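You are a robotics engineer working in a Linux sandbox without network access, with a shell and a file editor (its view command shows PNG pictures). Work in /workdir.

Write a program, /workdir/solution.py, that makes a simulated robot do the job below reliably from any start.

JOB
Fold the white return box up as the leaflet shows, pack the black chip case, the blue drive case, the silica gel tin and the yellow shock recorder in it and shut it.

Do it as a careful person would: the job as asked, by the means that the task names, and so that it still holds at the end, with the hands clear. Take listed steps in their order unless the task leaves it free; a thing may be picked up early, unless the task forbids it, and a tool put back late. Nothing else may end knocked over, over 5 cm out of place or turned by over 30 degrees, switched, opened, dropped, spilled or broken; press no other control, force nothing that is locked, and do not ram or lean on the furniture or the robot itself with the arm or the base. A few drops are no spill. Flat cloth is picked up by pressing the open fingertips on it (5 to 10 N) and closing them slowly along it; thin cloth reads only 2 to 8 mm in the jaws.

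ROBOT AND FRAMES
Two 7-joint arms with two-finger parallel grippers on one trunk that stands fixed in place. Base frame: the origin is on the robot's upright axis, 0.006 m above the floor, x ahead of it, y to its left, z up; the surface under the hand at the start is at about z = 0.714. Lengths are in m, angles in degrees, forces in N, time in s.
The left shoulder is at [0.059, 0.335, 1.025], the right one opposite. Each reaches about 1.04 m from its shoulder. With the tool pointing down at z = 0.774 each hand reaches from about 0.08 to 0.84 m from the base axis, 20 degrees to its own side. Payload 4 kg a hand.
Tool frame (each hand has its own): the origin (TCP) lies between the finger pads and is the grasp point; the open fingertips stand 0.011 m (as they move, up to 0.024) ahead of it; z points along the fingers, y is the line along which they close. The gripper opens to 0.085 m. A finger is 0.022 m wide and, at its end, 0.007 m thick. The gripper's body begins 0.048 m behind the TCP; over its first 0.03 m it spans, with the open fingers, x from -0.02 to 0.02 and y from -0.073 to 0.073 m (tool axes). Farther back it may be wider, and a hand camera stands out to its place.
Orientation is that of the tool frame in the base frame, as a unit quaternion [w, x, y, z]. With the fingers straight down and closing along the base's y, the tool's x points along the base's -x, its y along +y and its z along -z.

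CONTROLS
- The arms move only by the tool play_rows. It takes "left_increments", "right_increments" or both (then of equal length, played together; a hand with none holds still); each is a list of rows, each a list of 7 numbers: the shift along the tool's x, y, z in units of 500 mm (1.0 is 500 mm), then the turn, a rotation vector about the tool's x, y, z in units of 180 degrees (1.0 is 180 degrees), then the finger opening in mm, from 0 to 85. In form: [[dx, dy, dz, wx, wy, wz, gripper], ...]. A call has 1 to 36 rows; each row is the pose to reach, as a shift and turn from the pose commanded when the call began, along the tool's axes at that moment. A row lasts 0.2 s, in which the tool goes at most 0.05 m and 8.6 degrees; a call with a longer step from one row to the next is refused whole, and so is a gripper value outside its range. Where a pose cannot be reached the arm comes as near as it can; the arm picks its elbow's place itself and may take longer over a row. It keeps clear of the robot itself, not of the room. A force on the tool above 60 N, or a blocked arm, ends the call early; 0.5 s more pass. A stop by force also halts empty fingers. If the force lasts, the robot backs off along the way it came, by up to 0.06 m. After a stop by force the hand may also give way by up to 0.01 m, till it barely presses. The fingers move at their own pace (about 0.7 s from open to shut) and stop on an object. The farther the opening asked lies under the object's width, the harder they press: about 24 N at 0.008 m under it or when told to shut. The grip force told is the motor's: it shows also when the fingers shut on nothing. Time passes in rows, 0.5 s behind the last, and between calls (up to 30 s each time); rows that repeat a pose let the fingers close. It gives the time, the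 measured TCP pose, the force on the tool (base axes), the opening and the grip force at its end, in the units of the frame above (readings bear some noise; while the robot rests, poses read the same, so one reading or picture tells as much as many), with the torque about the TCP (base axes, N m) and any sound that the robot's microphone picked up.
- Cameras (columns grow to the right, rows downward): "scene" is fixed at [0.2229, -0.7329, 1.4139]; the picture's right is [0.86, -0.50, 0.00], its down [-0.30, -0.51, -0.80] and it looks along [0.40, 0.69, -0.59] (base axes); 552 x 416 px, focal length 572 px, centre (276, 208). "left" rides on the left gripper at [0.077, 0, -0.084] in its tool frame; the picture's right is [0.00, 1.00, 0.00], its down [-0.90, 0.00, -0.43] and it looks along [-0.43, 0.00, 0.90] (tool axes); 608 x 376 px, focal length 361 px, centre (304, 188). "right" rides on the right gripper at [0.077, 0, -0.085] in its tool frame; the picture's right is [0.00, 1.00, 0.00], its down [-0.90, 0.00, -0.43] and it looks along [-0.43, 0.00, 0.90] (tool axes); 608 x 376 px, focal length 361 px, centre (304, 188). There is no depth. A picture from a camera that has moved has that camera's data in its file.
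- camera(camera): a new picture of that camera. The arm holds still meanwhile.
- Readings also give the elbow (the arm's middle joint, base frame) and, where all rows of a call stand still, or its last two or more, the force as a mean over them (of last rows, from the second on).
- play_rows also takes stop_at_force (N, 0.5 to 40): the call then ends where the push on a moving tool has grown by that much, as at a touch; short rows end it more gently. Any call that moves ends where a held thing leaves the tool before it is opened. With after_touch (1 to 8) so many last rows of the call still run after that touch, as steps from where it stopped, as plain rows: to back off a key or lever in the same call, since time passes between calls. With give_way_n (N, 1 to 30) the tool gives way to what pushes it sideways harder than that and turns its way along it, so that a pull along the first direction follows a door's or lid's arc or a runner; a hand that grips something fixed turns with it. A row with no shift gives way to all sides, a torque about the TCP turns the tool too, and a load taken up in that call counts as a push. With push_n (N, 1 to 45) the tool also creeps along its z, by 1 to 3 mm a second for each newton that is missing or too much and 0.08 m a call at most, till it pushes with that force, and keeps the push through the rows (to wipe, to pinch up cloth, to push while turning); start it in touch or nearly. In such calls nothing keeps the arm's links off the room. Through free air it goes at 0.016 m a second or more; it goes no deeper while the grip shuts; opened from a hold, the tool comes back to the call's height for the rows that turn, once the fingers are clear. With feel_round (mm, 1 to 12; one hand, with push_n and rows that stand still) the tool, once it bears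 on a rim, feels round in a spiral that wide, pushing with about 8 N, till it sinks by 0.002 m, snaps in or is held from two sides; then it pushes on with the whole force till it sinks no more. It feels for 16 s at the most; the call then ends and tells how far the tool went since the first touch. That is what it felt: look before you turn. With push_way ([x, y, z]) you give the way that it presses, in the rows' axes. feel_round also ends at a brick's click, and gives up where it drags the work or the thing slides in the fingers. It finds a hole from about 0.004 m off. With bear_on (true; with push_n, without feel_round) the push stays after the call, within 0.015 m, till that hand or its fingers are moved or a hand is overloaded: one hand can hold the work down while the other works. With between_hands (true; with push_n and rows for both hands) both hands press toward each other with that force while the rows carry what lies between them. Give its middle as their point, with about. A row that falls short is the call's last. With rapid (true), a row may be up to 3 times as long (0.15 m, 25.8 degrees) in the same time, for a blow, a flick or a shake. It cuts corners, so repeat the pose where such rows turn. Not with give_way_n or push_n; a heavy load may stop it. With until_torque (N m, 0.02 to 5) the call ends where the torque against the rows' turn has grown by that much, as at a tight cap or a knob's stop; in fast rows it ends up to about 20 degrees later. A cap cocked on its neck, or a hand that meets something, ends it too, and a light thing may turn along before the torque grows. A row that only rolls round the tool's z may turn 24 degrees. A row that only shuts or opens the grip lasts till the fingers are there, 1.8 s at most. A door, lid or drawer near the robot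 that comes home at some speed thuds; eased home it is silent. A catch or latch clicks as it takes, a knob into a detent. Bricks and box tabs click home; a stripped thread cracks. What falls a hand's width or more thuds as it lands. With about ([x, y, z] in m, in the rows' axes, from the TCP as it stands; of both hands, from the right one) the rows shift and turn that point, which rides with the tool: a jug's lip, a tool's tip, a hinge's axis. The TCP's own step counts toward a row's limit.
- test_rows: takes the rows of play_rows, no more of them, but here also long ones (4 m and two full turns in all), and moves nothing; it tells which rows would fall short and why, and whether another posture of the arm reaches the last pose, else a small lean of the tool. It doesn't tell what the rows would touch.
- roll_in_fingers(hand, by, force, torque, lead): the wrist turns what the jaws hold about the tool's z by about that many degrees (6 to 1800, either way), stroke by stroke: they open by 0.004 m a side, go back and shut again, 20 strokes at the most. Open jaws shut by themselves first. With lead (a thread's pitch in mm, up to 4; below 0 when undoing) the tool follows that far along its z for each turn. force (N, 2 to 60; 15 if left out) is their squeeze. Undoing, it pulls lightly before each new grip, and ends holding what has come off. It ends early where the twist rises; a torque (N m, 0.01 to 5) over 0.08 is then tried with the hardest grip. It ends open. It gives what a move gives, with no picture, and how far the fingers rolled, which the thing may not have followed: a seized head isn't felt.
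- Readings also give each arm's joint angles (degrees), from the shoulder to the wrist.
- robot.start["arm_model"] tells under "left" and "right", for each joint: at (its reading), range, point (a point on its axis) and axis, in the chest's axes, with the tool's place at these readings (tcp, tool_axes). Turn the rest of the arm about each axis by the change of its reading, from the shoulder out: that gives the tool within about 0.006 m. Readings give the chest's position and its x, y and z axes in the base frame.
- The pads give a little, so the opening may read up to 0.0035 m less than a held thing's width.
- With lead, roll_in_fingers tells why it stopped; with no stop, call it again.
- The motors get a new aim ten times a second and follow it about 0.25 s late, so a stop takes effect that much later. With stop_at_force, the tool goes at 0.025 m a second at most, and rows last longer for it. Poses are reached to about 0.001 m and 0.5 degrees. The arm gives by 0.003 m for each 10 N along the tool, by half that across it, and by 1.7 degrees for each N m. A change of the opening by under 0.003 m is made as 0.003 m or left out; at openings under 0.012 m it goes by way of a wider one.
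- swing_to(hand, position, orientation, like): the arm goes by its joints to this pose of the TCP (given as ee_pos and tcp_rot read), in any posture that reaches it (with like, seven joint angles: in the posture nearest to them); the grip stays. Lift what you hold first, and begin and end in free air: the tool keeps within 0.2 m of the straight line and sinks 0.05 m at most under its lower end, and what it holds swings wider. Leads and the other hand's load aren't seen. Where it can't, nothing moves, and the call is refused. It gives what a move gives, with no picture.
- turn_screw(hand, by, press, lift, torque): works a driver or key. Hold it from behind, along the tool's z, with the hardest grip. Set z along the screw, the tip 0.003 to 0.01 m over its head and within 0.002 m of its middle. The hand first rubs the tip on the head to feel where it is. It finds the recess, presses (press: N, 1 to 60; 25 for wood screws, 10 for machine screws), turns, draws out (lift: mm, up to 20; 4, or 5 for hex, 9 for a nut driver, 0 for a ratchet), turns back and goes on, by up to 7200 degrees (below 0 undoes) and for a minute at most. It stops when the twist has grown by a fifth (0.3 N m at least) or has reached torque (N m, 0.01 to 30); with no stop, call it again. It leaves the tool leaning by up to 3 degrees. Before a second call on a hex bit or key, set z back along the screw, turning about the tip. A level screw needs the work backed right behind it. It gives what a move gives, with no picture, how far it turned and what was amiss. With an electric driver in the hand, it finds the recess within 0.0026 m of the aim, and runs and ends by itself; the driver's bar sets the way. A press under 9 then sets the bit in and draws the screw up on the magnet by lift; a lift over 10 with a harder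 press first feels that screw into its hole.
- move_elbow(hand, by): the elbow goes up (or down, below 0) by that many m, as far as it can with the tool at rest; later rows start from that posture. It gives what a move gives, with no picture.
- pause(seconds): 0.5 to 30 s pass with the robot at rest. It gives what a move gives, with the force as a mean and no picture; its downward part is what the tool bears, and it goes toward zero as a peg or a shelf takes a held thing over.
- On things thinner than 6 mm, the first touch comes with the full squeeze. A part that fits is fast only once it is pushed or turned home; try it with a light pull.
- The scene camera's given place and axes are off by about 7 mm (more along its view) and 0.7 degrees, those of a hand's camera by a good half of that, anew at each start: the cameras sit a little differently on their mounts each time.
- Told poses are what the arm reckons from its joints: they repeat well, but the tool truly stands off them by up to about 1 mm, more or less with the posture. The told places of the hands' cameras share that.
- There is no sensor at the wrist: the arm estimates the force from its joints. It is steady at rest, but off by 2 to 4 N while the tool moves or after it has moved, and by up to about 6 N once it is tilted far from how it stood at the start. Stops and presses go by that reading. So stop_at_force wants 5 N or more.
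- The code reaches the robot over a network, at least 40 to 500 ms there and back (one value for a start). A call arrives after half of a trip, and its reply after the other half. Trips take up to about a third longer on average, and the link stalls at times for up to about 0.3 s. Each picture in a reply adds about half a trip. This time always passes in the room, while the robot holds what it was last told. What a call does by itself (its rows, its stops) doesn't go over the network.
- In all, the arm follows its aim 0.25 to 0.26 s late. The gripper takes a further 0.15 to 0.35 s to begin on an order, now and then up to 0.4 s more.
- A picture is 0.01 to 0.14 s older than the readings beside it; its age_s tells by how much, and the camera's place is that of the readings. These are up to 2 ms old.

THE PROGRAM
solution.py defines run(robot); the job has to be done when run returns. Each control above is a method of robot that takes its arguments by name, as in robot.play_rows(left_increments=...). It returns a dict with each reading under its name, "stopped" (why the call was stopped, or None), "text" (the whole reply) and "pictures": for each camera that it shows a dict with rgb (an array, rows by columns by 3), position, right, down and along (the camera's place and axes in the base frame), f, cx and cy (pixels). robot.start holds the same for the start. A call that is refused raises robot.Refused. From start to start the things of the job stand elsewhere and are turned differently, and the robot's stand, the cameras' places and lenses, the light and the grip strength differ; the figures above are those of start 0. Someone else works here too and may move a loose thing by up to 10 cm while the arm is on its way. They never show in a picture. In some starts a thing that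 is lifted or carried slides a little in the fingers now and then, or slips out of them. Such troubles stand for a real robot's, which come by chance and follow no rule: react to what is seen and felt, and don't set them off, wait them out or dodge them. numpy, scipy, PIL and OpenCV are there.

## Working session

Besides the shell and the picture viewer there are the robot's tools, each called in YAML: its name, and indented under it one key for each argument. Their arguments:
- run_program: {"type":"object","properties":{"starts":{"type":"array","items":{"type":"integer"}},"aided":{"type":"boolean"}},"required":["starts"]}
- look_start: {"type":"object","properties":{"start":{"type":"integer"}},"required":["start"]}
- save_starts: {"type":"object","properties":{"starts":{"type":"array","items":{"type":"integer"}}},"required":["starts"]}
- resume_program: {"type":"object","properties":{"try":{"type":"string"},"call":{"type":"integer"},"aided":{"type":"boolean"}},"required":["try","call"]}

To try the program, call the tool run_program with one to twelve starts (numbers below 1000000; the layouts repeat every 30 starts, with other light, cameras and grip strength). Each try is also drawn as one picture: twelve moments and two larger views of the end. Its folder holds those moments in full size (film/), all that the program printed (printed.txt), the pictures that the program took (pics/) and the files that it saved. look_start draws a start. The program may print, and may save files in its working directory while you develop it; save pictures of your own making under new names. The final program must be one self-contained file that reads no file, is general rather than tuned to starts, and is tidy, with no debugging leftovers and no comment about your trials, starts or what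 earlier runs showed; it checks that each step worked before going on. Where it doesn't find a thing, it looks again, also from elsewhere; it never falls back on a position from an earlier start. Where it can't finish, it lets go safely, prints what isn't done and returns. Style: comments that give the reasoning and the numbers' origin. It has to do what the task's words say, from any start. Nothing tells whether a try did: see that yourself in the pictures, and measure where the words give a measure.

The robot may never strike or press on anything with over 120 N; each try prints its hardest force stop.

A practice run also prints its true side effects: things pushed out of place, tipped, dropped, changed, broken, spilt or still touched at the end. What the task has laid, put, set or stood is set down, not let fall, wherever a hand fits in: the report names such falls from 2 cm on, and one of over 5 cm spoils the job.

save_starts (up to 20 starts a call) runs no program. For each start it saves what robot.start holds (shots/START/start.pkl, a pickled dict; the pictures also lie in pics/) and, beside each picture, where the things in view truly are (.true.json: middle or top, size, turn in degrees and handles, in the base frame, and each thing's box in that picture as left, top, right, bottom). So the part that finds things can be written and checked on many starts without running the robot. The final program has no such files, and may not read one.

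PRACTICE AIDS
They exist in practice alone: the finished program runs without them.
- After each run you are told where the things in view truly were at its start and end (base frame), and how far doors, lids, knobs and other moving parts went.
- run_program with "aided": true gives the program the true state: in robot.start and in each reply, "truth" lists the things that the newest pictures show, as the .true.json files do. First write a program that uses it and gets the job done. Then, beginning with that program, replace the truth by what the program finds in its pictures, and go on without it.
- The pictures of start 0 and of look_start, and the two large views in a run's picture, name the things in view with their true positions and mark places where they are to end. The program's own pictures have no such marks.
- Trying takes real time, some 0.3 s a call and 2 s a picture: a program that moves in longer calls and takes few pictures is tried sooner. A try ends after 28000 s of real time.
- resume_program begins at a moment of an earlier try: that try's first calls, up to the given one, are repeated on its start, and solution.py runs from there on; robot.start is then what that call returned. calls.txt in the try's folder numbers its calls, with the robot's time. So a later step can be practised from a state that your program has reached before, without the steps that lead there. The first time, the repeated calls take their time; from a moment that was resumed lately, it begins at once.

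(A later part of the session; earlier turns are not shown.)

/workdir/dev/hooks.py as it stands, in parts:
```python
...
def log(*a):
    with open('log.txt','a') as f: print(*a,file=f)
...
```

run_program:
  starts: [0,1,2,3,4,5,6,7,8,9]
  aided: true

```text
start 0: the program ran to its end; ended at 615 s after 299 calls; force stops 0; side effects: none; picture: runs/055_start0/film.png
truly, at the start (base frame, m): white return box middle [0.49, 0.116, 0.716], turned -70.0 degrees; black chip case middle [0.264, -0.03, 0.723], turned 170.0 degrees; white return box inside top [0.491, 0.117, 0.717], turned -70.0 degrees; blue drive case middle [0.385, -0.071, 0.723], turned -51.0 degrees; silica gel tin middle [0.48, -0.089, 0.723], turned -90.0 degrees; yellow shock recorder middle [0.584, -0.086, 0.723], turned 43.0 degrees; folded blue t-shirt middle [0.453, -0.313, 0.744], turned -89.0 degrees; folded blue t-shirt middle [0.47, -0.308, 0.724], turned -92.0 degrees; white return box left side middle [0.446, 0.236, 0.716], turned to 0.0 degrees (shut 90.0, open 0.0); white return box back wall middle [0.595, 0.155, 0.716], turned to -0.0 degrees (shut 90.0, open 0.0); white return box left back ear middle [0.55, 0.274, 0.716], turned to 0.0 degrees (shut 90.0, open 0.0); white return box right front ear middle [0.428, -0.042, 0.716], turned to -0.0 degrees (shut 90.0, open 0.0); white return box front wall middle [0.384, 0.077, 0.716], turned to -0.0 degrees (shut 90.0, open 0.0); white return box left front ear middle [0.34, 0.196, 0.716], turned to -0.0 degrees (shut 90.0, open 0.0); white return box right side middle [0.534, -0.003, 0.716], turned to 0.0 degrees (shut 90.0, open 0.0); white return box lid middle [0.695, 0.192, 0.716], turned to 0.0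 degrees (shut 90.0, open 0.0)
truly, at the end (base frame, m): white return box middle [0.563, 0.169, 0.716], turned -65.0 degrees; black chip case middle [0.264, -0.03, 0.723], turned 170.0 degrees; white return box inside top [0.565, 0.17, 0.718], turned -65.0 degrees; blue drive case middle [0.385, -0.072, 0.723], turned -51.0 degrees; silica gel tin middle [0.48, -0.089, 0.723], turned -90.0 degrees; yellow shock recorder middle [0.584, -0.086, 0.723], turned 43.0 degrees; white return box left front ear middle [0.456, 0.199, 0.742], turned to 87.2 degrees (shut 90.0, open 0.0); white return box inner wall middle [0.468, 0.124, 0.764], turned to 82.6 degrees (shut 90.0, open 0.0); white return box wall top middle [0.448, 0.115, 0.751], turned to 35.5 degrees (shut 90.0, open 0.0); white return box front wall middle [0.467, 0.124, 0.732], turned to 38.4 degrees (shut 90.0, open 0.0); white return box right front ear middle [0.518, 0.069, 0.741], turned to 89.4 degrees (shut 90.0, open 0.0); white return box left side middle [0.52, 0.261, 0.742], turned to 89.7 degrees (shut 90.0, open 0.0); white return box right side middle [0.606, 0.078, 0.742], turned to 91.9 degrees (shut 90.0, open 0.0); white return box left back ear middle [0.607, 0.27, 0.742], turned to 92.9 degrees (shut 90.0, open 0.0); white return box right back ear middle [0.666, 0.137, 0.741], turned to 97.0 degrees (shut 90.0, open 0.0); white return box back wall middle [0.665, 0.216, 0.716], turned to -0.1 degrees (shut 90.0, open 0.0)
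truly, parts that move: white return box left side turns from 90 (shut) to 0 (open) degrees: 0 at the start, 0 to 158.6 on the way, 89.7 at the end; white return box back wall turns from 90 (shut) to 0 (open) degrees: -0 at the start, -3.1 to 0.6 on the way, -0.1 at the end; white return box left back ear turns from 90 (shut) to 0 (open) degrees: 0 at the start, -71.2 to 160.6 on the way, 92.9 at the end; white return box right front ear turns from 90 (shut) to 0 (open) degrees: -0 at the start, -72.3 to 158.6 on the way, 89.4 at the end; white return box front wall turns from 90 (shut) to 0 (open) degrees: -0 at the start, -0 to 90.7 on the way, 38.4 at the end; white return box left front ear turns from 90 (shut) to 0 (open) degrees: -0 at the start, -71.2 to 156.5 on the way, 87.2 at the end; white return box right side turns from 90 (shut) to 0 (open) degrees: 0 at the start, 0 to 158.9 on the way, 91.9 at the end; white return box lid turns from 90 (shut) to 0 (open) degrees: 0 at the start, 0 to 0 on the way, -0 at the end
Trouble: the tabs have not clicked
Trouble: the box is not found
Trouble: the tabs have not clicked

start 1: the program ran to its end; ended at 499 s after 210 calls; force stops 0; side effects: none; picture: runs/055_start1/film.png
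truly, at the start (base frame, m): white return box middle [0.486, 0.1, 0.73], turned -76.0 degrees; black chip case middle [0.339, -0.102, 0.737], turned 12.0 degrees; white return box inside top [0.488, 0.1, 0.732], turned -76.0 degrees; blue drive case middle [0.448, -0.104, 0.737], turned -80.0 degrees; silica gel tin middle [0.687, -0.011, 0.737], turned 63.0 degrees; yellow shock recorder middle [0.613, -0.062, 0.738], turned -71.0 degrees; white return box left side middle [0.455, 0.223, 0.73], turned to 0.0 degrees (shut 90.0, open 0.0); white return box left back ear middle [0.564, 0.25, 0.73], turned to 0.0 degrees (shut 90.0, open 0.0); white return box back wall middle [0.595, 0.127, 0.73], turned to -0.0 degrees (shut 90.0, open 0.0); white return box left front ear middle [0.346, 0.195, 0.73], turned to -0.0 degrees (shut 90.0, open 0.0); white return box front wall middle [0.377, 0.072, 0.73], turned to -0.0 degrees (shut 90.0, open 0.0); folded blue t-shirt middle [0.56, -0.306, 0.758], turned -74.0 degrees; white return box right front ear middle [0.408, -0.051, 0.73], turned to -0.0 degrees (shut 90.0, open 0.0); white return box left lid wing middle [0.674, 0.267, 0.73], turned to 0.0 degrees (shut 90.0, open 0.0); white return box lid middle [0.699, 0.153, 0.73], turned to 0.0 degrees (shut 90.0, open 0.0); white return box wall top middle [0.349, 0.065, 0.73], turned to -0.0 degrees (shut 90.0, open 0.0)
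truly, at the end (base frame, m): white return box middle [0.474, 0.109, 0.73], turned -86.0 degrees; black chip case middle [0.339, -0.102, 0.737], turned 12.0 degrees; white return box inside top [0.476, 0.109, 0.732], turned -86.0 degrees; blue drive case middle [0.448, -0.104, 0.737], turned -80.0 degrees; silica gel tin middle [0.687, -0.039, 0.737], turned 67.0 degrees; yellow shock recorder middle [0.613, -0.062, 0.738], turned -71.0 degrees; white return box left side middle [0.467, 0.21, 0.756], turned to 91.6 degrees (shut 90.0, open 0.0); white return box right side middle [0.482, 0.008, 0.756], turned to 91.6 degrees (shut 90.0, open 0.0); white return box right front ear middle [0.397, 0.031, 0.755], turned to 89.4 degrees (shut 90.0, open 0.0); white return box left front ear middle [0.386, 0.174, 0.755], turned to 89.4 degrees (shut 90.0, open 0.0); white return box inner wall middle [0.377, 0.102, 0.792], turned to 49.0 degrees (shut 90.0, open 0.0); white return box right back ear middle [0.56, 0.043, 0.755], turned to 95.0 degrees (shut 90.0, open 0.0); white return box left back ear middle [0.55, 0.187, 0.755], turned to 93.7 degrees (shut 90.0, open 0.0); white return box wall top middle [0.357, 0.1, 0.774], turned to 43.4 degrees (shut 90.0, open 0.0); white return box front wall middle [0.372, 0.101, 0.75], turned to 51.3 degrees (shut 90.0, open 0.0); folded blue t-shirt middle [0.56, -0.306, 0.758], turned -74.0 degrees
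truly, parts that move: white return box left side turns from 90 (shut) to 0 (open) degrees: 0 at the start, 0 to 158.8 on the way, 91.6 at the end; white return box left back ear turns from 90 (shut) to 0 (open) degrees: 0 at the start, -71.9 to 161 on the way, 93.7 at the end; white return box back wall turns from 90 (shut) to 0 (open) degrees: -0 at the start, -0 to -0 on the way, -0 at the end; white return box left front ear turns from 90 (shut) to 0 (open) degrees: -0 at the start, -72 to 156.4 on the way, 89.4 at the end; white return box front wall turns from 90 (shut) to 0 (open) degrees: -0 at the start, -0 to 90.5 on the way, 51.3 at the end; white return box right front ear turns from 90 (shut) to 0 (open) degrees: -0 at the start, -71.1 to 156.8 on the way, 89.4 at the end; white return box left lid wing turns from 90 (shut) to 0 (open) degrees: 0 at the start, 0 to 0 on the way, 0 at the end; white return box lid turns from 90 (shut) to 0 (open) degrees: 0 at the start, 0 to 0 on the way, -0 at the end
Trouble: the tabs have not clicked
Trouble: the box is not found
Trouble: the box is not found

start 2: the program ran to its end; ended at 734 s after 318 calls; force stops 0; side effects: none; picture: runs/055_start2/film.png
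truly, at the start (base frame, m): white return box middle [0.455, 0.093, 0.725], turned -108.0 degrees; black chip case middle [0.319, -0.086, 0.732], turned 50.0 degrees; white return box inside top [0.457, 0.093, 0.726], turned -108.0 degrees; blue drive case middle [0.407, -0.105, 0.732], turned 33.0 degrees; silica gel tin middle [0.521, -0.13, 0.732], turned -87.0 degrees; yellow shock recorder middle [0.585, -0.141, 0.732], turned -95.0 degrees; white return box left side middle [0.493, 0.214, 0.725], turned to 0.0 degrees (shut 90.0, open 0.0); white return box left back ear middle [0.6, 0.18, 0.725], turned to 0.0 degrees (shut 90.0, open 0.0); white return box back wall middle [0.562, 0.059, 0.725], turned to -0.0 degrees (shut 90.0, open 0.0); folded blue t-shirt middle [0.436, -0.342, 0.753], turned -99.0 degrees; white return box left front ear middle [0.386, 0.248, 0.725], turned to -0.0 degrees (shut 90.0, open 0.0); white return box front wall middle [0.348, 0.127, 0.725], turned to -0.0 degrees (shut 90.0, open 0.0); folded blue t-shirt middle [0.454, -0.34, 0.733], turned -101.0 degrees; white return box left lid wing middle [0.702, 0.137, 0.725], turned to 0.0 degrees (shut 90.0, open 0.0); white return box wall top middle [0.32, 0.136, 0.725], turned to -0.0 degrees (shut 90.0, open 0.0); white return box lid middle [0.664, 0.027, 0.725], turned to 0.0 degrees (shut 90.0, open 0.0)
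truly, at the end (base frame, m): white return box middle [0.438, 0.102, 0.725], turned -80.0 degrees; black chip case middle [0.474, 0.14, 0.735], turned 96.0 degrees; white return box inside top [0.44, 0.102, 0.726], turned -80.0 degrees; blue drive case middle [0.419, 0.055, 0.735], turned 99.0 degrees; silica gel tin middle [0.41, 0.134, 0.735], turned -54.0 degrees; yellow shock recorder middle [0.485, 0.062, 0.735], turned -174.0 degrees; white return box left lid wing middle [0.425, 0.198, 0.756], turned to 91.4 degrees (shut 90.0, open 0.0); white return box left side middle [0.421, 0.201, 0.751], turned to 91.4 degrees (shut 90.0, open 0.0); white return box right lid wing middle [0.459, 0.008, 0.756], turned to 91.2 degrees (shut 90.0, open 0.0); white return box right side middle [0.456, 0.003, 0.751], turned to 91.4 degrees (shut 90.0, open 0.0); folded blue t-shirt middle [0.436, -0.342, 0.753], turned -99.0 degrees; white return box left back ear middle [0.506, 0.188, 0.75], turned to 92.5 degrees (shut 90.0, open 0.0); folded blue t-shirt middle [0.454, -0.34, 0.733], turned -101.0 degrees; white return box wall top middle [0.356, 0.087, 0.776], turned to 87.8 degrees (shut 90.0, open 0.0); white return box right back ear middle [0.532, 0.045, 0.75], turned to 92.5 degrees (shut 90.0, open 0.0); white return box lid middle [0.445, 0.103, 0.775], turned to 92.6 degrees (shut 90.0, open 0.0)
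truly, parts that move: white return box left side turns from 90 (shut) to 0 (open) degrees: 0 at the start, 0 to 158.9 on the way, 91.4 at the end; white return box left back ear turns from 90 (shut) to 0 (open) degrees: 0 at the start, -72.3 to 161.5 on the way, 92.5 at the end; white return box back wall turns from 90 (shut) to 0 (open) degrees: -0 at the start, -0.1 to 90.6 on the way, 87.8 at the end; white return box left front ear turns from 90 (shut) to 0 (open) degrees: -0 at the start, -72.3 to 156.2 on the way, 89.6 at the end; white return box front wall turns from 90 (shut) to 0 (open) degrees: -0 at the start, -0 to 90.5 on the way, 89.4 at the end; white return box left lid wing turns from 90 (shut) to 0 (open) degrees: 0 at the start, -0.2 to 152.8 on the way, 91.4 at the end; white return box wall top turns from 90 (shut) to 0 (open) degrees: -0 at the start, -3.3 to 94.1 on the way, 87.8 at the end; white return box lid turns from 90 (shut) to 0 (open) degrees: 0 at the start, -0.7 to 92.6 on the way, 92.6 at the end
The box is folded, packed and shut.

start 3: the program ran to its end; ended at 878 s after 323 calls; force stops 0; side effects: none; picture: runs/055_start3/film.png
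truly, at the start (base frame, m): white return box middle [0.45, 0.243, 0.726], turned -100.0 degrees; black chip case middle [0.288, -0.021, 0.733], turned 115.0 degrees; white return box inside top [0.452, 0.243, 0.727], turned -100.0 degrees; blue drive case middle [0.377, 0.02, 0.733], turned 119.0 degrees; silica gel tin middle [0.462, 0.034, 0.733], turned -180.0 degrees; yellow shock recorder middle [0.628, 0.002, 0.733], turned -127.0 degrees; white return box left side middle [0.471, 0.369, 0.726], turned to 0.0 degrees (shut 90.0, open 0.0); white return box left back ear middle [0.581, 0.35, 0.726], turned to 0.0 degrees (shut 90.0, open 0.0); white return box back wall middle [0.561, 0.224, 0.726], turned to -0.0 degrees (shut 90.0, open 0.0); white return box left front ear middle [0.36, 0.387, 0.726], turned to -0.0 degrees (shut 90.0, open 0.0); white return box left lid wing middle [0.689, 0.321, 0.726], turned to 0.0 degrees (shut 90.0, open 0.0); white return box front wall middle [0.339, 0.262, 0.726], turned to -0.0 degrees (shut 90.0, open 0.0); folded blue t-shirt middle [0.462, -0.238, 0.753], turned -85.0 degrees; white return box lid middle [0.666, 0.207, 0.726], turned to 0.0 degrees (shut 90.0, open 0.0); white return box wall top middle [0.311, 0.267, 0.726], turned to -0.0 degrees (shut 90.0, open 0.0); folded blue t-shirt middle [0.479, -0.232, 0.733], turned -88.0 degrees
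truly, at the end (base frame, m): white return box middle [0.499, 0.198, 0.726], turned -130.0 degrees; black chip case middle [0.288, -0.021, 0.733], turned 115.0 degrees; white return box inside top [0.501, 0.197, 0.727], turned -130.0 degrees; blue drive case middle [0.377, 0.02, 0.733], turned 119.0 degrees; silica gel tin middle [0.462, 0.034, 0.733], turned -180.0 degrees; yellow shock recorder middle [0.535, -0.056, 0.733], turned -135.0 degrees; white return box left front ear middle [0.483, 0.306, 0.75], turned to 92.6 degrees (shut 90.0, open 0.0); white return box left side middle [0.564, 0.275, 0.751], turned to 91.7 degrees (shut 90.0, open 0.0); white return box right front ear middle [0.389, 0.198, 0.75], turned to 87.7 degrees (shut 90.0, open 0.0); white return box inner wall middle [0.396, 0.285, 0.77], turned to 42.6 degrees (shut 90.0, open 0.0); white return box front wall middle [0.414, 0.27, 0.733], turned to 16.3 degrees (shut 90.0, open 0.0); white return box wall top middle [0.394, 0.287, 0.743], turned to 40.0 degrees (shut 90.0, open 0.0); white return box right side middle [0.435, 0.121, 0.751], turned to 91.9 degrees (shut 90.0, open 0.0); white return box left back ear middle [0.608, 0.201, 0.75], turned to 93.6 degrees (shut 90.0, open 0.0); white return box right back ear middle [0.515, 0.091, 0.75], turned to 94.5 degrees (shut 90.0, open 0.0); white return box back wall middle [0.586, 0.126, 0.726], turned to 0.4 degrees (shut 90.0, open 0.0)
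truly, parts that move: white return box left side turns from 90 (shut) to 0 (open) degrees: 0 at the start, 0 to 158.6 on the way, 91.7 at the end; white return box left back ear turns from 90 (shut) to 0 (open) degrees: 0 at the start, -71.4 to 161.3 on the way, 93.6 at the end; white return box back wall turns from 90 (shut) to 0 (open) degrees: -0 at the start, -2.9 to 0.5 on the way, 0.4 at the end; white return box left front ear turns from 90 (shut) to 0 (open) degrees: -0 at the start, -71.4 to 158.1 on the way, 92.6 at the end; white return box left lid wing turns from 90 (shut) to 0 (open) degrees: 0 at the start, 0 to 0 on the way, 0 at the end; white return box front wall turns from 90 (shut) to 0 (open) degrees: -0 at the start, -0 to 90.5 on the way, 16.3 at the end; white return box lid turns from 90 (shut) to 0 (open) degrees: 0 at the start, 0 to 0 on the way, -0 at the end; white return box wall top turns from 90 (shut) to 0 (open) degrees: -0 at the start, -1.6 to 80.1 on the way, 40 at the end
Trouble: the tabs have not clicked
Trouble: the tabs have not clicked
Trouble: the tabs have not clicked

start 4: the program ran to its end; ended at 438 s after 198 calls; force stops 0; side effects: rb box front is still touched; rb box inner is still touched; rb box flap is still touched; picture: runs/055_start4/film.png
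truly, at the start (base frame, m): white return box middle [0.531, 0.104, 0.713], turned -95.0 degrees; black chip case middle [0.387, -0.111, 0.72], turned -48.0 degrees; white return box inside top [0.533, 0.104, 0.714], turned -95.0 degrees; blue drive case middle [0.495, -0.119, 0.72], turned 122.0 degrees; silica gel tin middle [0.649, -0.119, 0.72], turned -147.0 degrees; yellow shock recorder middle [0.732, -0.121, 0.72], turned 87.0 degrees; folded blue t-shirt middle [0.5, -0.374, 0.741], turned -92.0 degrees; white return box left side middle [0.542, 0.231, 0.713], turned to 0.0 degrees (shut 90.0, open 0.0); white return box left front ear middle [0.43, 0.241, 0.713], turned to -0.0 degrees (shut 90.0, open 0.0); folded blue t-shirt middle [0.518, -0.37, 0.72], turned -95.0 degrees; white return box right side middle [0.521, -0.022, 0.713], turned to 0.0 degrees (shut 90.0, open 0.0); white return box front wall middle [0.42, 0.114, 0.713], turned to -0.0 degrees (shut 90.0, open 0.0); white return box wall top middle [0.391, 0.116, 0.713], turned to -0.0 degrees (shut 90.0, open 0.0); white return box right back ear middle [0.632, -0.032, 0.713], turned to 0.0 degrees (shut 90.0, open 0.0); white return box left back ear middle [0.654, 0.221, 0.713], turned to 0.0 degrees (shut 90.0, open 0.0); white return box right front ear middle [0.409, -0.013, 0.713], turned to -0.0 degrees (shut 90.0, open 0.0)
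truly, at the end (base frame, m): white return box middle [0.342, 0.329, 0.858], turned 85.0 degrees; black chip case middle [0.387, -0.111, 0.72], turned -48.0 degrees; white return box inside top [0.34, 0.33, 0.858], turned 85.0 degrees; blue drive case middle [0.495, -0.119, 0.72], turned 122.0 degrees; silica gel tin middle [0.649, -0.119, 0.72], turned -147.0 degrees; yellow shock recorder middle [0.721, -0.145, 0.72], turned 77.0 degrees; white return box left front ear middle [0.421, 0.324, 0.939], turned to 89.8 degrees (shut 90.0, open 0.0); white return box wall top middle [0.423, 0.379, 0.884], turned to 59.3 degrees (shut 90.0, open 0.0); white return box inner wall middle [0.419, 0.358, 0.874], turned to 117.1 degrees (shut 90.0, open 0.0); white return box front wall middle [0.427, 0.355, 0.873], turned to 90.2 degrees (shut 90.0, open 0.0); white return box left side middle [0.337, 0.309, 0.961], turned to 88.4 degrees (shut 90.0, open 0.0); white return box left back ear middle [0.257, 0.319, 0.931], turned to 93.4 degrees (shut 90.0, open 0.0); white return box back wall middle [0.245, 0.306, 0.843], turned to -63.4 degrees (shut 90.0, open 0.0); white return box left lid wing middle [0.2, 0.164, 0.904], turned to 0.0 degrees (shut 90.0, open 0.0); white return box lid middle [0.205, 0.216, 0.8], turned to -2.8 degrees (shut 90.0, open 0.0); white return box right lid wing middle [0.208, 0.263, 0.693], turned to -0.8 degrees (shut 90.0, open 0.0)
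truly, parts that move: white return box left side turns from 90 (shut) to 0 (open) degrees: 0 at the start, 0 to 158.6 on the way, 88.4 at the end; white return box left front ear turns from 90 (shut) to 0 (open) degrees: -0 at the start, -71.2 to 157 on the way, 89.8 at the end; white return box right side turns from 90 (shut) to 0 (open) degrees: 0 at the start, 0 to 158.3 on the way, 91.4 at the end; white return box front wall turns from 90 (shut) to 0 (open) degrees: -0 at the start, -0 to 90.3 on the way, 90.2 at the end; white return box wall top turns from 90 (shut) to 0 (open) degrees: -0 at the start, -1.5 to 72.2 on the way, 59.3 at the end; white return box right back ear turns from 90 (shut) to 0 (open) degrees: 0 at the start, -70.2 to 163 on the way, 76.2 at the end; white return box left back ear turns from 90 (shut) to 0 (open) degrees: 0 at the start, -71.2 to 161.3 on the way, 93.4 at the end; white return box right front ear turns from 90 (shut) to 0 (open) degrees: -0 at the start, -70.3 to 157 on the way, 89.8 at the end
Trouble: out of reach
Trouble: the box is not found
Trouble: the box is not found

start 5: the program ran to its end; ended at 571 s after 249 calls; force stops 0; side effects: none; picture: runs/055_start5/film.png
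truly, at the start (base frame, m): white return box middle [0.5, 0.042, 0.715], turned -35.0 degrees; black chip case middle [0.585, -0.192, 0.722], turned -80.0 degrees; white return box inside top [0.501, 0.044, 0.716], turned -35.0 degrees; blue drive case middle [0.666, -0.093, 0.722], turned -62.0 degrees; silica gel tin middle [0.781, -0.054, 0.722], turned -138.0 degrees; yellow shock recorder middle [0.785, 0.101, 0.722], turned 10.0 degrees; white return box back wall middle [0.565, 0.134, 0.715], turned to -0.0 degrees (shut 90.0, open 0.0); white return box left back ear middle [0.461, 0.207, 0.715], turned to 0.0 degrees (shut 90.0, open 0.0); white return box right front ear middle [0.539, -0.123, 0.715], turned to -0.0 degrees (shut 90.0, open 0.0); white return box lid middle [0.626, 0.222, 0.715], turned to -0.0 degrees (shut 90.0, open 0.0); white return box left lid wing middle [0.533, 0.292, 0.715], turned to 0.0 degrees (shut 90.0, open 0.0); white return box left side middle [0.396, 0.116, 0.715], turned to 0.0 degrees (shut 90.0, open 0.0); white return box inner wall middle [0.402, -0.096, 0.715], turned to -0.0 degrees (shut 90.0, open 0.0); white return box wall top middle [0.419, -0.073, 0.715], turned to -0.0 degrees (shut 90.0, open 0.0); white return box right back ear middle [0.668, 0.06, 0.715], turned to 0.0 degrees (shut 90.0, open 0.0); white return box front wall middle [0.435, -0.049, 0.715], turned to -0.0 degrees (shut 90.0, open 0.0)
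truly, at the end (base frame, m): white return box middle [0.497, 0.029, 0.715], turned -42.0 degrees; black chip case middle [0.585, -0.192, 0.722], turned -80.0 degrees; white return box inside top [0.498, 0.03, 0.717], turned -42.0 degrees; blue drive case middle [0.666, -0.093, 0.722], turned -62.0 degrees; silica gel tin middle [0.781, -0.054, 0.722], turned -138.0 degrees; yellow shock recorder middle [0.818, 0.075, 0.722], turned 62.0 degrees; white return box left back ear middle [0.494, 0.14, 0.743], turned to 93.2 degrees (shut 90.0, open 0.0); white return box left side middle [0.419, 0.098, 0.741], turned to 84.7 degrees (shut 90.0, open 0.0); white return box left lid wing middle [0.557, 0.273, 0.715], turned to 0.1 degrees (shut 90.0, open 0.0); white return box right front ear middle [0.495, -0.081, 0.74], turned to 89.7 degrees (shut 90.0, open 0.0); white return box right side middle [0.572, -0.038, 0.741], turned to 91.9 degrees (shut 90.0, open 0.0); white return box inner wall middle [0.421, -0.057, 0.763], turned to 66.2 degrees (shut 90.0, open 0.0); white return box back wall middle [0.571, 0.113, 0.715], turned to -0.1 degrees (shut 90.0, open 0.0); white return box left front ear middle [0.382, 0.013, 0.743], turned to 81.7 degrees (shut 90.0, open 0.0); white return box wall top middle [0.409, -0.07, 0.744], turned to 42.8 degrees (shut 90.0, open 0.0); white return box lid middle [0.642, 0.193, 0.715], turned to 0.1 degrees (shut 90.0, open 0.0)
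truly, parts that move: white return box back wall turns from 90 (shut) to 0 (open) degrees: -0 at the start, -1.9 to -0 on the way, -0.1 at the end; white return box left back ear turns from 90 (shut) to 0 (open) degrees: 0 at the start, -69 to 160.8 on the way, 93.2 at the end; white return box right front ear turns from 90 (shut) to 0 (open) degrees: -0 at the start, -72.2 to 157.3 on the way, 89.7 at the end; white return box lid turns from 90 (shut) to 0 (open) degrees: -0 at the start, -0 to 0.1 on the way, 0.1 at the end; white return box left lid wing turns from 90 (shut) to 0 (open) degrees: 0 at the start, 0 to 0.1 on the way, 0.1 at the end; white return box left side turns from 90 (shut) to 0 (open) degrees: 0 at the start, 0 to 157.9 on the way, 84.7 at the end; white return box inner wall turns from 90 (shut) to 0 (open) degrees: -0 at the start, -0 to 111.3 on the way, 66.2 at the end; white return box wall top turns from 90 (shut) to 0 (open) degrees: -0 at the start, -0.6 to 74 on the way, 42.8 at the end
Trouble: the tabs have not clicked
Trouble: the tabs have not clicked
Trouble: the box is not found

start 6: the program ran to its end; ended at 787 s after 300 calls; force stops 0; side effects: none; picture: runs/055_start6/film.png
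truly, at the start (base frame, m): white return box middle [0.568, 0.093, 0.724], turned -99.0 degrees; black chip case middle [0.329, -0.013, 0.731], turned -84.0 degrees; white return box inside top [0.57, 0.092, 0.726], turned -99.0 degrees; blue drive case middle [0.664, -0.119, 0.731], turned 179.0 degrees; silica gel tin middle [0.426, -0.119, 0.731], turned -107.0 degrees; yellow shock recorder middle [0.543, -0.117, 0.732], turned 110.0 degrees; white return box left side middle [0.587, 0.218, 0.724], turned to 0.0 degrees (shut 90.0, open 0.0); folded blue t-shirt middle [0.467, -0.348, 0.752], turned -96.0 degrees; white return box left front ear middle [0.476, 0.235, 0.724], turned to -0.0 degrees (shut 90.0, open 0.0); folded blue t-shirt middle [0.484, -0.345, 0.732], turned -99.0 degrees; white return box left back ear middle [0.698, 0.201, 0.724], turned to 0.0 degrees (shut 90.0, open 0.0); white return box front wall middle [0.457, 0.11, 0.724], turned to -0.0 degrees (shut 90.0, open 0.0); white return box wall top middle [0.429, 0.114, 0.724], turned to -0.0 degrees (shut 90.0, open 0.0); white return box back wall middle [0.679, 0.076, 0.724], turned to -0.0 degrees (shut 90.0, open 0.0); return box leaflet middle [0.822, -0.355, 0.856], turned -101.0 degrees; white return box inner wall middle [0.4, 0.118, 0.724], turned to -0.0 degrees (shut 90.0, open 0.0)
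truly, at the end (base frame, m): white return box middle [0.62, 0.157, 0.724], turned -77.0 degrees; black chip case middle [0.329, -0.013, 0.731], turned -84.0 degrees; white return box inside top [0.621, 0.157, 0.726], turned -77.0 degrees; blue drive case middle [0.664, -0.119, 0.731], turned 179.0 degrees; silica gel tin middle [0.426, -0.119, 0.731], turned -107.0 degrees; yellow shock recorder middle [0.543, -0.117, 0.732], turned 110.0 degrees; white return box left front ear middle [0.516, 0.207, 0.75], turned to 78.1 degrees (shut 90.0, open 0.0); white return box left side middle [0.596, 0.256, 0.75], turned to 89.8 degrees (shut 90.0, open 0.0); white return box right front ear middle [0.555, 0.068, 0.749], turned to 90.0 degrees (shut 90.0, open 0.0); white return box inner wall middle [0.491, 0.126, 0.763], turned to 68.6 degrees (shut 90.0, open 0.0); white return box wall top middle [0.484, 0.125, 0.737], turned to 32.1 degrees (shut 90.0, open 0.0); white return box front wall middle [0.511, 0.131, 0.73], turned to 11.9 degrees (shut 90.0, open 0.0); white return box right side middle [0.643, 0.059, 0.75], turned to 91.9 degrees (shut 90.0, open 0.0); folded blue t-shirt middle [0.467, -0.348, 0.752], turned -96.0 degrees; white return box left back ear middle [0.682, 0.247, 0.75], turned to 93.7 degrees (shut 90.0, open 0.0); folded blue t-shirt middle [0.484, -0.345, 0.732], turned -99.0 degrees
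truly, parts that move: white return box left side turns from 90 (shut) to 0 (open) degrees: 0 at the start, 0 to 159.4 on the way, 89.8 at the end; white return box left front ear turns from 90 (shut) to 0 (open) degrees: -0 at the start, -73.8 to 156.9 on the way, 78.1 at the end; white return box left back ear turns from 90 (shut) to 0 (open) degrees: 0 at the start, -73.8 to 161.6 on the way, 93.7 at the end; white return box front wall turns from 90 (shut) to 0 (open) degrees: -0 at the start, -0 to 90.6 on the way, 11.9 at the end; white return box wall top turns from 90 (shut) to 0 (open) degrees: -0 at the start, -1.5 to 71.7 on the way, 32.1 at the end; white return box back wall turns from 90 (shut) to 0 (open) degrees: -0 at the start, -3.4 to 0.3 on the way, -0.2 at the end; white return box inner wall turns from 90 (shut) to 0 (open) degrees: -0 at the start, -0 to 139.8 on the way, 68.6 at the end; white return box right side turns from 90 (shut) to 0 (open) degrees: 0 at the start, 0 to 157.7 on the way, 91.9 at the end
Trouble: the tabs have not clicked
Trouble: the tabs have not clicked
Trouble: the tabs have not clicked

start 7: the program ran to its end; ended at 908 s after 431 calls; force stops 0; side effects: lab pile is still touched; picture: runs/055_start7/film.png
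truly, at the start (base frame, m): white return box middle [0.472, -0.026, 0.712], turned -88.0 degrees; black chip case middle [0.285, -0.227, 0.719], turned 82.0 degrees; white return box inside top [0.474, -0.026, 0.713], turned -88.0 degrees; blue drive case middle [0.394, -0.236, 0.719], turned -150.0 degrees; silica gel tin middle [0.53, -0.228, 0.719], turned -90.0 degrees; yellow shock recorder middle [0.636, -0.23, 0.719], turned 154.0 degrees; folded blue t-shirt middle [0.446, -0.462, 0.74], turned -92.0 degrees; folded blue t-shirt middle [0.464, -0.458, 0.719], turned -95.0 degrees; white return box front wall middle [0.36, -0.03, 0.712], turned to -0.0 degrees (shut 90.0, open 0.0); white return box wall top middle [0.331, -0.031, 0.712], turned to -0.0 degrees (shut 90.0, open 0.0); white return box inner wall middle [0.302, -0.032, 0.712], turned to -0.0 degrees (shut 90.0, open 0.0); white return box left front ear middle [0.355, 0.097, 0.712], turned to -0.0 degrees (shut 90.0, open 0.0); white return box left side middle [0.467, 0.101, 0.712], turned to 0.0 degrees (shut 90.0, open 0.0); white return box right front ear middle [0.364, -0.157, 0.712], turned to -0.0 degrees (shut 90.0, open 0.0); return box leaflet middle [0.807, -0.439, 0.843], turned -96.0 degrees; white return box right side middle [0.476, -0.153, 0.712], turned to 0.0 degrees (shut 90.0, open 0.0)
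truly, at the end (base frame, m): white return box middle [0.443, -0.032, 0.712], turned -80.0 degrees; black chip case middle [0.423, -0.077, 0.722], turned 100.0 degrees; white return box inside top [0.445, -0.032, 0.713], turned -80.0 degrees; blue drive case middle [0.413, -0.001, 0.722], turned -82.0 degrees; silica gel tin middle [0.49, -0.07, 0.722], turned -81.0 degrees; yellow shock recorder middle [0.48, 0.009, 0.722], turned -172.0 degrees; white return box right lid wing middle [0.464, -0.126, 0.742], turned to 91.4 degrees (shut 90.0, open 0.0); white return box wall top middle [0.361, -0.047, 0.763], turned to 89.4 degrees (shut 90.0, open 0.0); white return box right side middle [0.461, -0.131, 0.738], turned to 91.4 degrees (shut 90.0, open 0.0); white return box lid middle [0.45, -0.031, 0.762], turned to 92.8 degrees (shut 90.0, open 0.0); white return box lid flap middle [0.369, -0.046, 0.741], turned to 86.9 degrees (shut 90.0, open 0.0); white return box inner wall middle [0.365, -0.047, 0.738], turned to 89.8 degrees (shut 90.0, open 0.0); white return box front wall middle [0.358, -0.048, 0.738], turned to 89.4 degrees (shut 90.0, open 0.0); white return box right back ear middle [0.538, -0.088, 0.737], turned to 90.5 degrees (shut 90.0, open 0.0); white return box back wall middle [0.529, -0.016, 0.738], turned to 87.6 degrees (shut 90.0, open 0.0); white return box left lid wing middle [0.429, 0.064, 0.742], turned to 90.9 degrees (shut 90.0, open 0.0)
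truly, parts that move: white return box front wall turns from 90 (shut) to 0 (open) degrees: -0 at the start, -0 to 90.6 on the way, 89.4 at the end; white return box wall top turns from 90 (shut) to 0 (open) degrees: -0 at the start, -1.4 to 93.8 on the way, 89.4 at the end; white return box inner wall turns from 90 (shut) to 0 (open) degrees: -0 at the start, -0 to 109.8 on the way, 89.8 at the end; white return box left front ear turns from 90 (shut) to 0 (open) degrees: -0 at the start, -70.2 to 157.2 on the way, 89.6 at the end; white return box left side turns from 90 (shut) to 0 (open) degrees: 0 at the start, 0 to 158.3 on the way, 91.5 at the end; white return box right front ear turns from 90 (shut) to 0 (open) degrees: -0 at the start, -73.5 to 157.3 on the way, 89.6 at the end; white return box right side turns from 90 (shut) to 0 (open) degrees: 0 at the start, 0 to 159.3 on the way, 91.4 at the end; white return box right back ear turns from 90 (shut) to 0 (open) degrees: 0 at the start, -73.5 to 162.8 on the way, 90.5 at the end
Trouble: out of reach
Trouble: out of reach
Trouble: stopped in row 28 (right hand): the arm was blocked (upper arm on something outside); the commanded pose is now the measured one

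start 8: the program ran to its end; ended at 724 s after 335 calls; force stops 0; side effects: rb box front is still touched; rb box inner is still touched; picture: runs/055_start8/film.png
truly, at the start (base frame, m): white return box middle [0.539, -0.033, 0.718], turned -85.0 degrees; black chip case middle [0.242, -0.051, 0.725], turned -48.0 degrees; white return box inside top [0.54, -0.032, 0.72], turned -85.0 degrees; blue drive case middle [0.336, -0.213, 0.725], turned -149.0 degrees; silica gel tin middle [0.5, -0.235, 0.725], turned -80.0 degrees; yellow shock recorder middle [0.595, -0.239, 0.726], turned 13.0 degrees; white return box left side middle [0.528, 0.094, 0.718], turned to 0.0 degrees (shut 90.0, open 0.0); white return box left back ear middle [0.64, 0.103, 0.718], turned to 0.0 degrees (shut 90.0, open 0.0); white return box left front ear middle [0.416, 0.085, 0.718], turned to -0.0 degrees (shut 90.0, open 0.0); white return box back wall middle [0.651, -0.023, 0.718], turned to -0.0 degrees (shut 90.0, open 0.0); white return box front wall middle [0.427, -0.042, 0.718], turned to -0.0 degrees (shut 90.0, open 0.0); folded blue t-shirt middle [0.412, -0.451, 0.746], turned -92.0 degrees; white return box wall top middle [0.398, -0.044, 0.718], turned to -0.0 degrees (shut 90.0, open 0.0); white return box left lid wing middle [0.751, 0.102, 0.718], turned to 0.0 degrees (shut 90.0, open 0.0); folded blue t-shirt middle [0.43, -0.447, 0.726], turned -94.0 degrees; white return box inner wall middle [0.37, -0.047, 0.718], turned to -0.0 degrees (shut 90.0, open 0.0)
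truly, at the end (base frame, m): white return box middle [0.574, -0.025, 0.719], turned -78.0 degrees; black chip case middle [0.604, 0.018, 0.729], turned -79.0 degrees; white return box inside top [0.576, -0.025, 0.72], turned -78.0 degrees; blue drive case middle [0.554, -0.071, 0.729], turned -78.0 degrees; silica gel tin middle [0.539, 0.006, 0.729], turned -78.0 degrees; yellow shock recorder middle [0.618, -0.059, 0.729], turned 11.0 degrees; white return box wall top middle [0.492, -0.042, 0.77], turned to 78.1 degrees (shut 90.0, open 0.0); white return box inner wall middle [0.495, -0.042, 0.746], turned to 102.3 degrees (shut 90.0, open 0.0); white return box front wall middle [0.489, -0.043, 0.744], turned to 89.8 degrees (shut 90.0, open 0.0); white return box right side middle [0.594, -0.124, 0.744], turned to 91.4 degrees (shut 90.0, open 0.0); white return box right back ear middle [0.668, -0.08, 0.743], turned to 95.3 degrees (shut 90.0, open 0.0); white return box left side middle [0.554, 0.073, 0.745], turned to 91.4 degrees (shut 90.0, open 0.0); white return box back wall middle [0.684, -0.003, 0.719], turned to -0.0 degrees (shut 90.0, open 0.0); white return box left back ear middle [0.639, 0.062, 0.744], turned to 93.9 degrees (shut 90.0, open 0.0); white return box right lid wing middle [0.816, -0.095, 0.718], turned to 0.2 degrees (shut 90.0, open 0.0); white return box left lid wing middle [0.769, 0.132, 0.728], turned to 26.8 degrees (shut 90.0, open 0.0)
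truly, parts that move: white return box left side turns from 90 (shut) to 0 (open) degrees: 0 at the start, 0 to 158.5 on the way, 91.4 at the end; white return box left back ear turns from 90 (shut) to 0 (open) degrees: 0 at the start, -71 to 161.5 on the way, 93.9 at the end; white return box left front ear turns from 90 (shut) to 0 (open) degrees: -0 at the start, -71 to 156 on the way, 89.6 at the end; white return box back wall turns from 90 (shut) to 0 (open) degrees: -0 at the start, -0 to 0.1 on the way, -0 at the end; white return box front wall turns from 90 (shut) to 0 (open) degrees: -0 at the start, -0 to 90.5 on the way, 89.8 at the end; white return box wall top turns from 90 (shut) to 0 (open) degrees: -0 at the start, -0.5 to 93 on the way, 78.1 at the end; white return box left lid wing turns from 90 (shut) to 0 (open) degrees: 0 at the start, 0 to 34.4 on the way, 26.8 at the end; white return box inner wall turns from 90 (shut) to 0 (open) degrees: -0 at the start, -0 to 109.3 on the way, 102.3 at the end
Trouble: the right side stands at 14 degrees
Trouble: the back wall stands at 0 degrees
Trouble: the back wall stands at 0 degrees

start 9: the program ran to its end; ended at 788 s after 389 calls; force stops 0; side effects: none; picture: runs/055_start9/film.png
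truly, at the start (base frame, m): white return box middle [0.556, 0.113, 0.718], turned -92.0 degrees; black chip case middle [0.338, -0.032, 0.725], turned 54.0 degrees; white return box inside top [0.558, 0.113, 0.719], turned -92.0 degrees; blue drive case middle [0.348, -0.108, 0.725], turned -11.0 degrees; silica gel tin middle [0.461, -0.129, 0.725], turned 47.0 degrees; yellow shock recorder middle [0.649, -0.109, 0.725], turned 167.0 degrees; folded blue t-shirt middle [0.467, -0.354, 0.746], turned -95.0 degrees; folded blue t-shirt middle [0.485, -0.351, 0.725], turned -97.0 degrees; white return box left front ear middle [0.449, 0.244, 0.718], turned to -0.0 degrees (shut 90.0, open 0.0); white return box left side middle [0.561, 0.24, 0.718], turned to 0.0 degrees (shut 90.0, open 0.0); white return box front wall middle [0.444, 0.117, 0.718], turned to -0.0 degrees (shut 90.0, open 0.0); white return box wall top middle [0.415, 0.118, 0.718], turned to -0.0 degrees (shut 90.0, open 0.0); white return box inner wall middle [0.387, 0.119, 0.718], turned to -0.0 degrees (shut 90.0, open 0.0); white return box right side middle [0.551, -0.015, 0.718], turned to 0.0 degrees (shut 90.0, open 0.0); white return box left back ear middle [0.673, 0.235, 0.718], turned to 0.0 degrees (shut 90.0, open 0.0); white return box right front ear middle [0.439, -0.01, 0.718], turned to -0.0 degrees (shut 90.0, open 0.0)
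truly, at the end (base frame, m): white return box middle [0.493, 0.098, 0.718], turned -79.0 degrees; black chip case middle [0.539, 0.062, 0.728], turned 9.0 degrees; white return box inside top [0.495, 0.098, 0.719], turned -79.0 degrees; blue drive case middle [0.462, 0.13, 0.728], turned 99.0 degrees; silica gel tin middle [0.474, 0.055, 0.728], turned 72.0 degrees; yellow shock recorder middle [0.527, 0.139, 0.728], turned -172.0 degrees; white return box left lid wing middle [0.479, 0.193, 0.748], turned to 91.8 degrees (shut 90.0, open 0.0); white return box left side middle [0.474, 0.197, 0.743], turned to 91.4 degrees (shut 90.0, open 0.0); white return box right side middle [0.512, -0.001, 0.743], turned to 91.4 degrees (shut 90.0, open 0.0); white return box right lid wing middle [0.515, 0.004, 0.748], turned to 91.2 degrees (shut 90.0, open 0.0); folded blue t-shirt middle [0.467, -0.354, 0.746], turned -95.0 degrees; folded blue t-shirt middle [0.485, -0.351, 0.725], turned -97.0 degrees; white return box left back ear middle [0.56, 0.184, 0.743], turned to 93.5 degrees (shut 90.0, open 0.0); white return box wall top middle [0.411, 0.082, 0.769], turned to 88.5 degrees (shut 90.0, open 0.0); white return box lid flap middle [0.419, 0.084, 0.746], turned to 87.2 degrees (shut 90.0, open 0.0); white return box front wall middle [0.408, 0.082, 0.743], turned to 89.4 degrees (shut 90.0, open 0.0)
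truly, parts that move: white return box left front ear turns from 90 (shut) to 0 (open) degrees: -0 at the start, -70.7 to 157.1 on the way, 89.6 at the end; white return box left side turns from 90 (shut) to 0 (open) degrees: 0 at the start, 0 to 158.4 on the way, 91.4 at the end; white return box front wall turns from 90 (shut) to 0 (open) degrees: -0 at the start, -0 to 90.6 on the way, 89.4 at the end; white return box wall top turns from 90 (shut) to 0 (open) degrees: -0 at the start, -1.6 to 93.9 on the way, 88.5 at the end; white return box inner wall turns from 90 (shut) to 0 (open) degrees: -0 at the start, -0 to 110 on the way, 90.7 at the end; white return box right side turns from 90 (shut) to 0 (open) degrees: 0 at the start, 0 to 158.5 on the way, 91.4 at the end; white return box left back ear turns from 90 (shut) to 0 (open) degrees: 0 at the start, -70.7 to 164.7 on the way, 93.5 at the end; white return box right front ear turns from 90 (shut) to 0 (open) degrees: -0 at the start, -71 to 156.6 on the way, 89.6 at the end
Trouble: the silica gel tin is not in the jaws
The box is folded, packed and shut.
```

```bash
cd /workdir && cat > dev/st.sh <<'E'
#!/bin/bash
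# st.sh run step [n]: the n-th attempt at that step
awk -v s="$2" -v n="${3:-1}" '/^== /{on=($2==s)&&(++c==n)} on' /workdir/runs/$1/log.txt | grep -v '^    test' | cut -c1-${W:-200}
E
chmod +x dev/st.sh; for s in 0 1 2; do dev/st.sh 055_start$s 6 | grep LOOK | tail -1; dev/st.sh 055_start$s 7 | sed 's/ L\[[^]]*\]c-\?[0-9]*//g' | head -34; done
```

```text
  LOOK True sup 0.92 err [-0.3 0.4 -0.2 0.3] IW 18/24! WT 7/1! FW 44/44 0.5s
== 7 locking the front wall t=302.9
  310s r[-167 -55 115] F[1 1 -0] g0.0 
  315s r[-55 -54 34] F[4 1 6] g0.0 FW=87 WT=11 IW=127 
  317s l[40 11 15] F[-1 -0 -0] g0.0 x=466 y=115 RFE=90 LFE=90 IW=129 
  321s l[48 252 218] F[1 -1 -0] g0.0 x=463 WT=9 
  328s l[-62 56 75] F[-1 -0 1] g70 x=460 y=113 IW=128 
  329s l[-60 55 11] F[0 -0 2] g71 x=487 y=92 yaw=-1 FW=46 WT=3 IW=97 
  334s l[-82 56 15] F[0 3 6] g44 x=489 y=111 yaw=14 tilt=3 LS=85 BW=-3 LFE=82 IW=85 
  336s r[-75 -53 72] F[2 -0 24] g0.0 x=492 y=125 yaw=19 LS=83 FW=36 LFE=76 IW=101 
  338s r[-71 -54 62] F[2 -1 35] g0.0 tilt=1 BW=0 FW=32 IW=115 
  340s l[-85 55 10] F[-2 -0 -8] g48 
  341s l[-85 55 10] F[-2 -0 -8] g49 
  342s l[-85 55 9] F[-1 2 -6] g48 
  344s r[-76 -55 63] F[6 1 2] g0.0 x=489 y=120 IW=113 
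  346s r[-75 -54 61] F[-7 -5 45] g0.0 
  347s l[-88 54 8] F[-2 0 -8] g48 
  348s l[-88 54 8] F[-2 0 -8] g48 IW=115 
  350s l[-88 54 7] F[2 1 -2] g48 LS=85 
  352s r[-77 -55 62] F[5 1 1] g0.0 y=118 
  355s r[-77 -55 60] F[-9 -5 51] g0.0 
  356s l[-89 54 7] F[-2 -1 0] g48 LFE=78 
  357s l[-89 54 7] F[-1 -2 0] g48 IW=116 
  358s l[-89 54 7] F[-1 -2 1] g48 
  360s r[-81 -55 61] F[2 -1 1] g0.0 x=492 y=122 IW=114 
  363s r[-80 -55 55] F[-15 -7 52] g0.0 WT=5 
  364s l[-86 54 7] F[2 -1 0] g48 
  366s l[-86 53 7] F[2 -1 -0] g48 
  367s l[-86 53 7] F[2 -1 1] g48 
  368s r[-80 -55 61] F[0 1 1] g0.0 x=490 y=124 
  371s l[-59 55 11] F[-1 1 3] g70 x=510 y=135 yaw=22 LS=79 FW=37 LFE=74 WT=3 IW=98 
  375s r[-80 -55 31] F[1 0 0] g0.0 x=524 y=145 yaw=24 FW=26 IW=92 
  377s l[-60 55 76] F[-1 -0 0] g70 r[-80 -55 102] F[2 -0 1] g0.0 FW=38 IW=76 
FAILED lock_front the tabs have not clicked
  378s l[-60 55 77] F[0 -0 0] g70 r[-80 -55 101] F[2 -1 1] g0.0 
  LOOK True sup 0.94 err [-0.8 -0.5 -0.5 -0.3] FW 38/38 IW 28/16! WT 7/17! 0.5s
== 7 locking the front wall t=311.1
  318s r[-167 -56 116] F[2 -0 -1] g0.0 
  324s r[-55 -55 34] F[4 1 8] g0.0 FW=86 WT=71 IW=70 
  326s l[37 9 15] F[-3 2 -2] g0.0 x=464 LFE=90 RFE=90 
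  329s l[20 254 218] F[-2 1 -2] g0.0 x=462 IW=68 
  336s l[-60 56 75] F[-2 0 -0] g71 x=459 y=114 
  339s l[-61 54 16] F[-4 -0 9] g76 x=473 y=110 yaw=4 FW=90 IW=73 
  343s l[-83 57 21] F[-1 2 -0] g77 x=455 yaw=6 FW=86 WT=66 IW=76 
  346s r[-81 -55 58] F[2 -1 2] g0.0 
  348s r[-81 -55 40] F[1 1 2] g0.0 
  354s l[-83 57 21] F[-1 1 0] g77 
  360s l[-83 57 21] F[-1 1 0] g77 
  366s l[-83 57 21] F[-1 1 0] g77 
  368s r[-82 -55 62] F[2 -1 -1] g0.0 
  370s r[-80 -55 37] F[3 1 6] g0.0 IW=79 
  376s l[-83 57 21] F[-2 0 -1] g76 
  382s l[-83 57 21] F[-2 1 -1] g76 
  388s l[-83 57 21] F[-1 1 -1] g76 
  390s r[-81 -55 62] F[-0 1 -0] g0.0 WT=63 
  393s r[-78 -55 35] F[3 1 7] g0.0 IW=81 
  399s l[-83 57 20] F[-2 1 -2] g76 
  405s l[-83 57 20] F[-2 1 -2] g76 
  411s l[-83 56 20] F[-2 1 -2] g76 
  413s r[-81 -55 61] F[1 -1 -1] g0.0 y=108 
  416s r[-78 -55 33] F[3 -2 10] g0.0 IW=84 
  422s l[-83 56 20] F[-3 0 -1] g74 
  428s l[-83 57 20] F[-3 1 1] g74 
  434s l[-83 57 20] F[-3 1 1] g74 
  436s r[-81 -55 62] F[2 0 -1] g0.0 IW=82 
  438s l[-60 55 15] F[-6 2 8] g75 x=473 y=111 FW=90 IW=78 
  443s r[-75 -55 50] F[-1 -5 34] g0.0 FW=88 WT=77 IW=68 
  444s l[-60 55 63] F[-2 2 -1] g72 r[-81 -55 89] F[2 0 1] g0.0 y=109 yaw=4 FW=51 WT=43 IW=49  stopped in row 5 (left hand): the held thing left the tool; the commanded pose i
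  445s l[-60 55 76] F[-2 1 -1] g70 r[-82 -55 102] F[1 -0 -1] g0.0 
FAILED lock_front the tabs have not clicked
  LOOK True sup 0.93 err [-0.2 0.6 -0.0 -0.3] WT 7/2! FW 50/49 IW 17/24! 0.5s
== 7 locking the front wall t=299.4
  307s r[-167 -55 114] F[1 -1 0] g0.0 
  313s r[-55 -54 34] F[3 1 7] g0.0 FW=86 WT=73 IW=69 
  314s l[40 12 15] F[-1 -1 0] g0.0 LFE=90 RFE=90 
  318s l[-112 229 217] F[-1 1 -0] g0.0 x=453 IW=66 
  324s l[-59 55 74] F[-0 -1 0] g70 WT=75 IW=65 
  326s l[-60 55 11] F[-1 -0 1] g70 
  330s l[-83 55 11] F[0 0 -0] g14 y=102 FW=89 WT=71 IW=104 
  332s r[-82 -55 59] F[0 -2 2] g0.0 IW=105 
  335s r[-81 -54 58] F[-2 -12 36] g0.0 
  336s l[-84 55 8] F[-0 3 -7] g9.5 x=455 WT=83 IW=98  heard: click, click
  342s l[-83 55 8] F[-0 4 -7] g9.5 
  344s l[-83 55 11] F[-3 0 -1] g11.2 WT=94 IW=85 
  346s r[-81 -55 61] F[1 -1 -2] g0.0 
  348s l[-59 55 11] F[-1 -1 -2] g70 
  352s r[-80 -54 55] F[1 -15 47] g0.0 
  354s l[-60 55 76] F[-1 -1 -1] g70 r[-81 -55 102] F[1 -1 -1] g0.0 
  360s r[46 -250 218] F[1 0 -1] g0.0 
  367s l[-1 53 179] F[-0 -0 -1] g85 
  367s pic16 left 
  LOOK True sup 0.89 err [0.2 -1.0 -0.0 0.3] IW 90/85! WT 90/94! 0.2s
```

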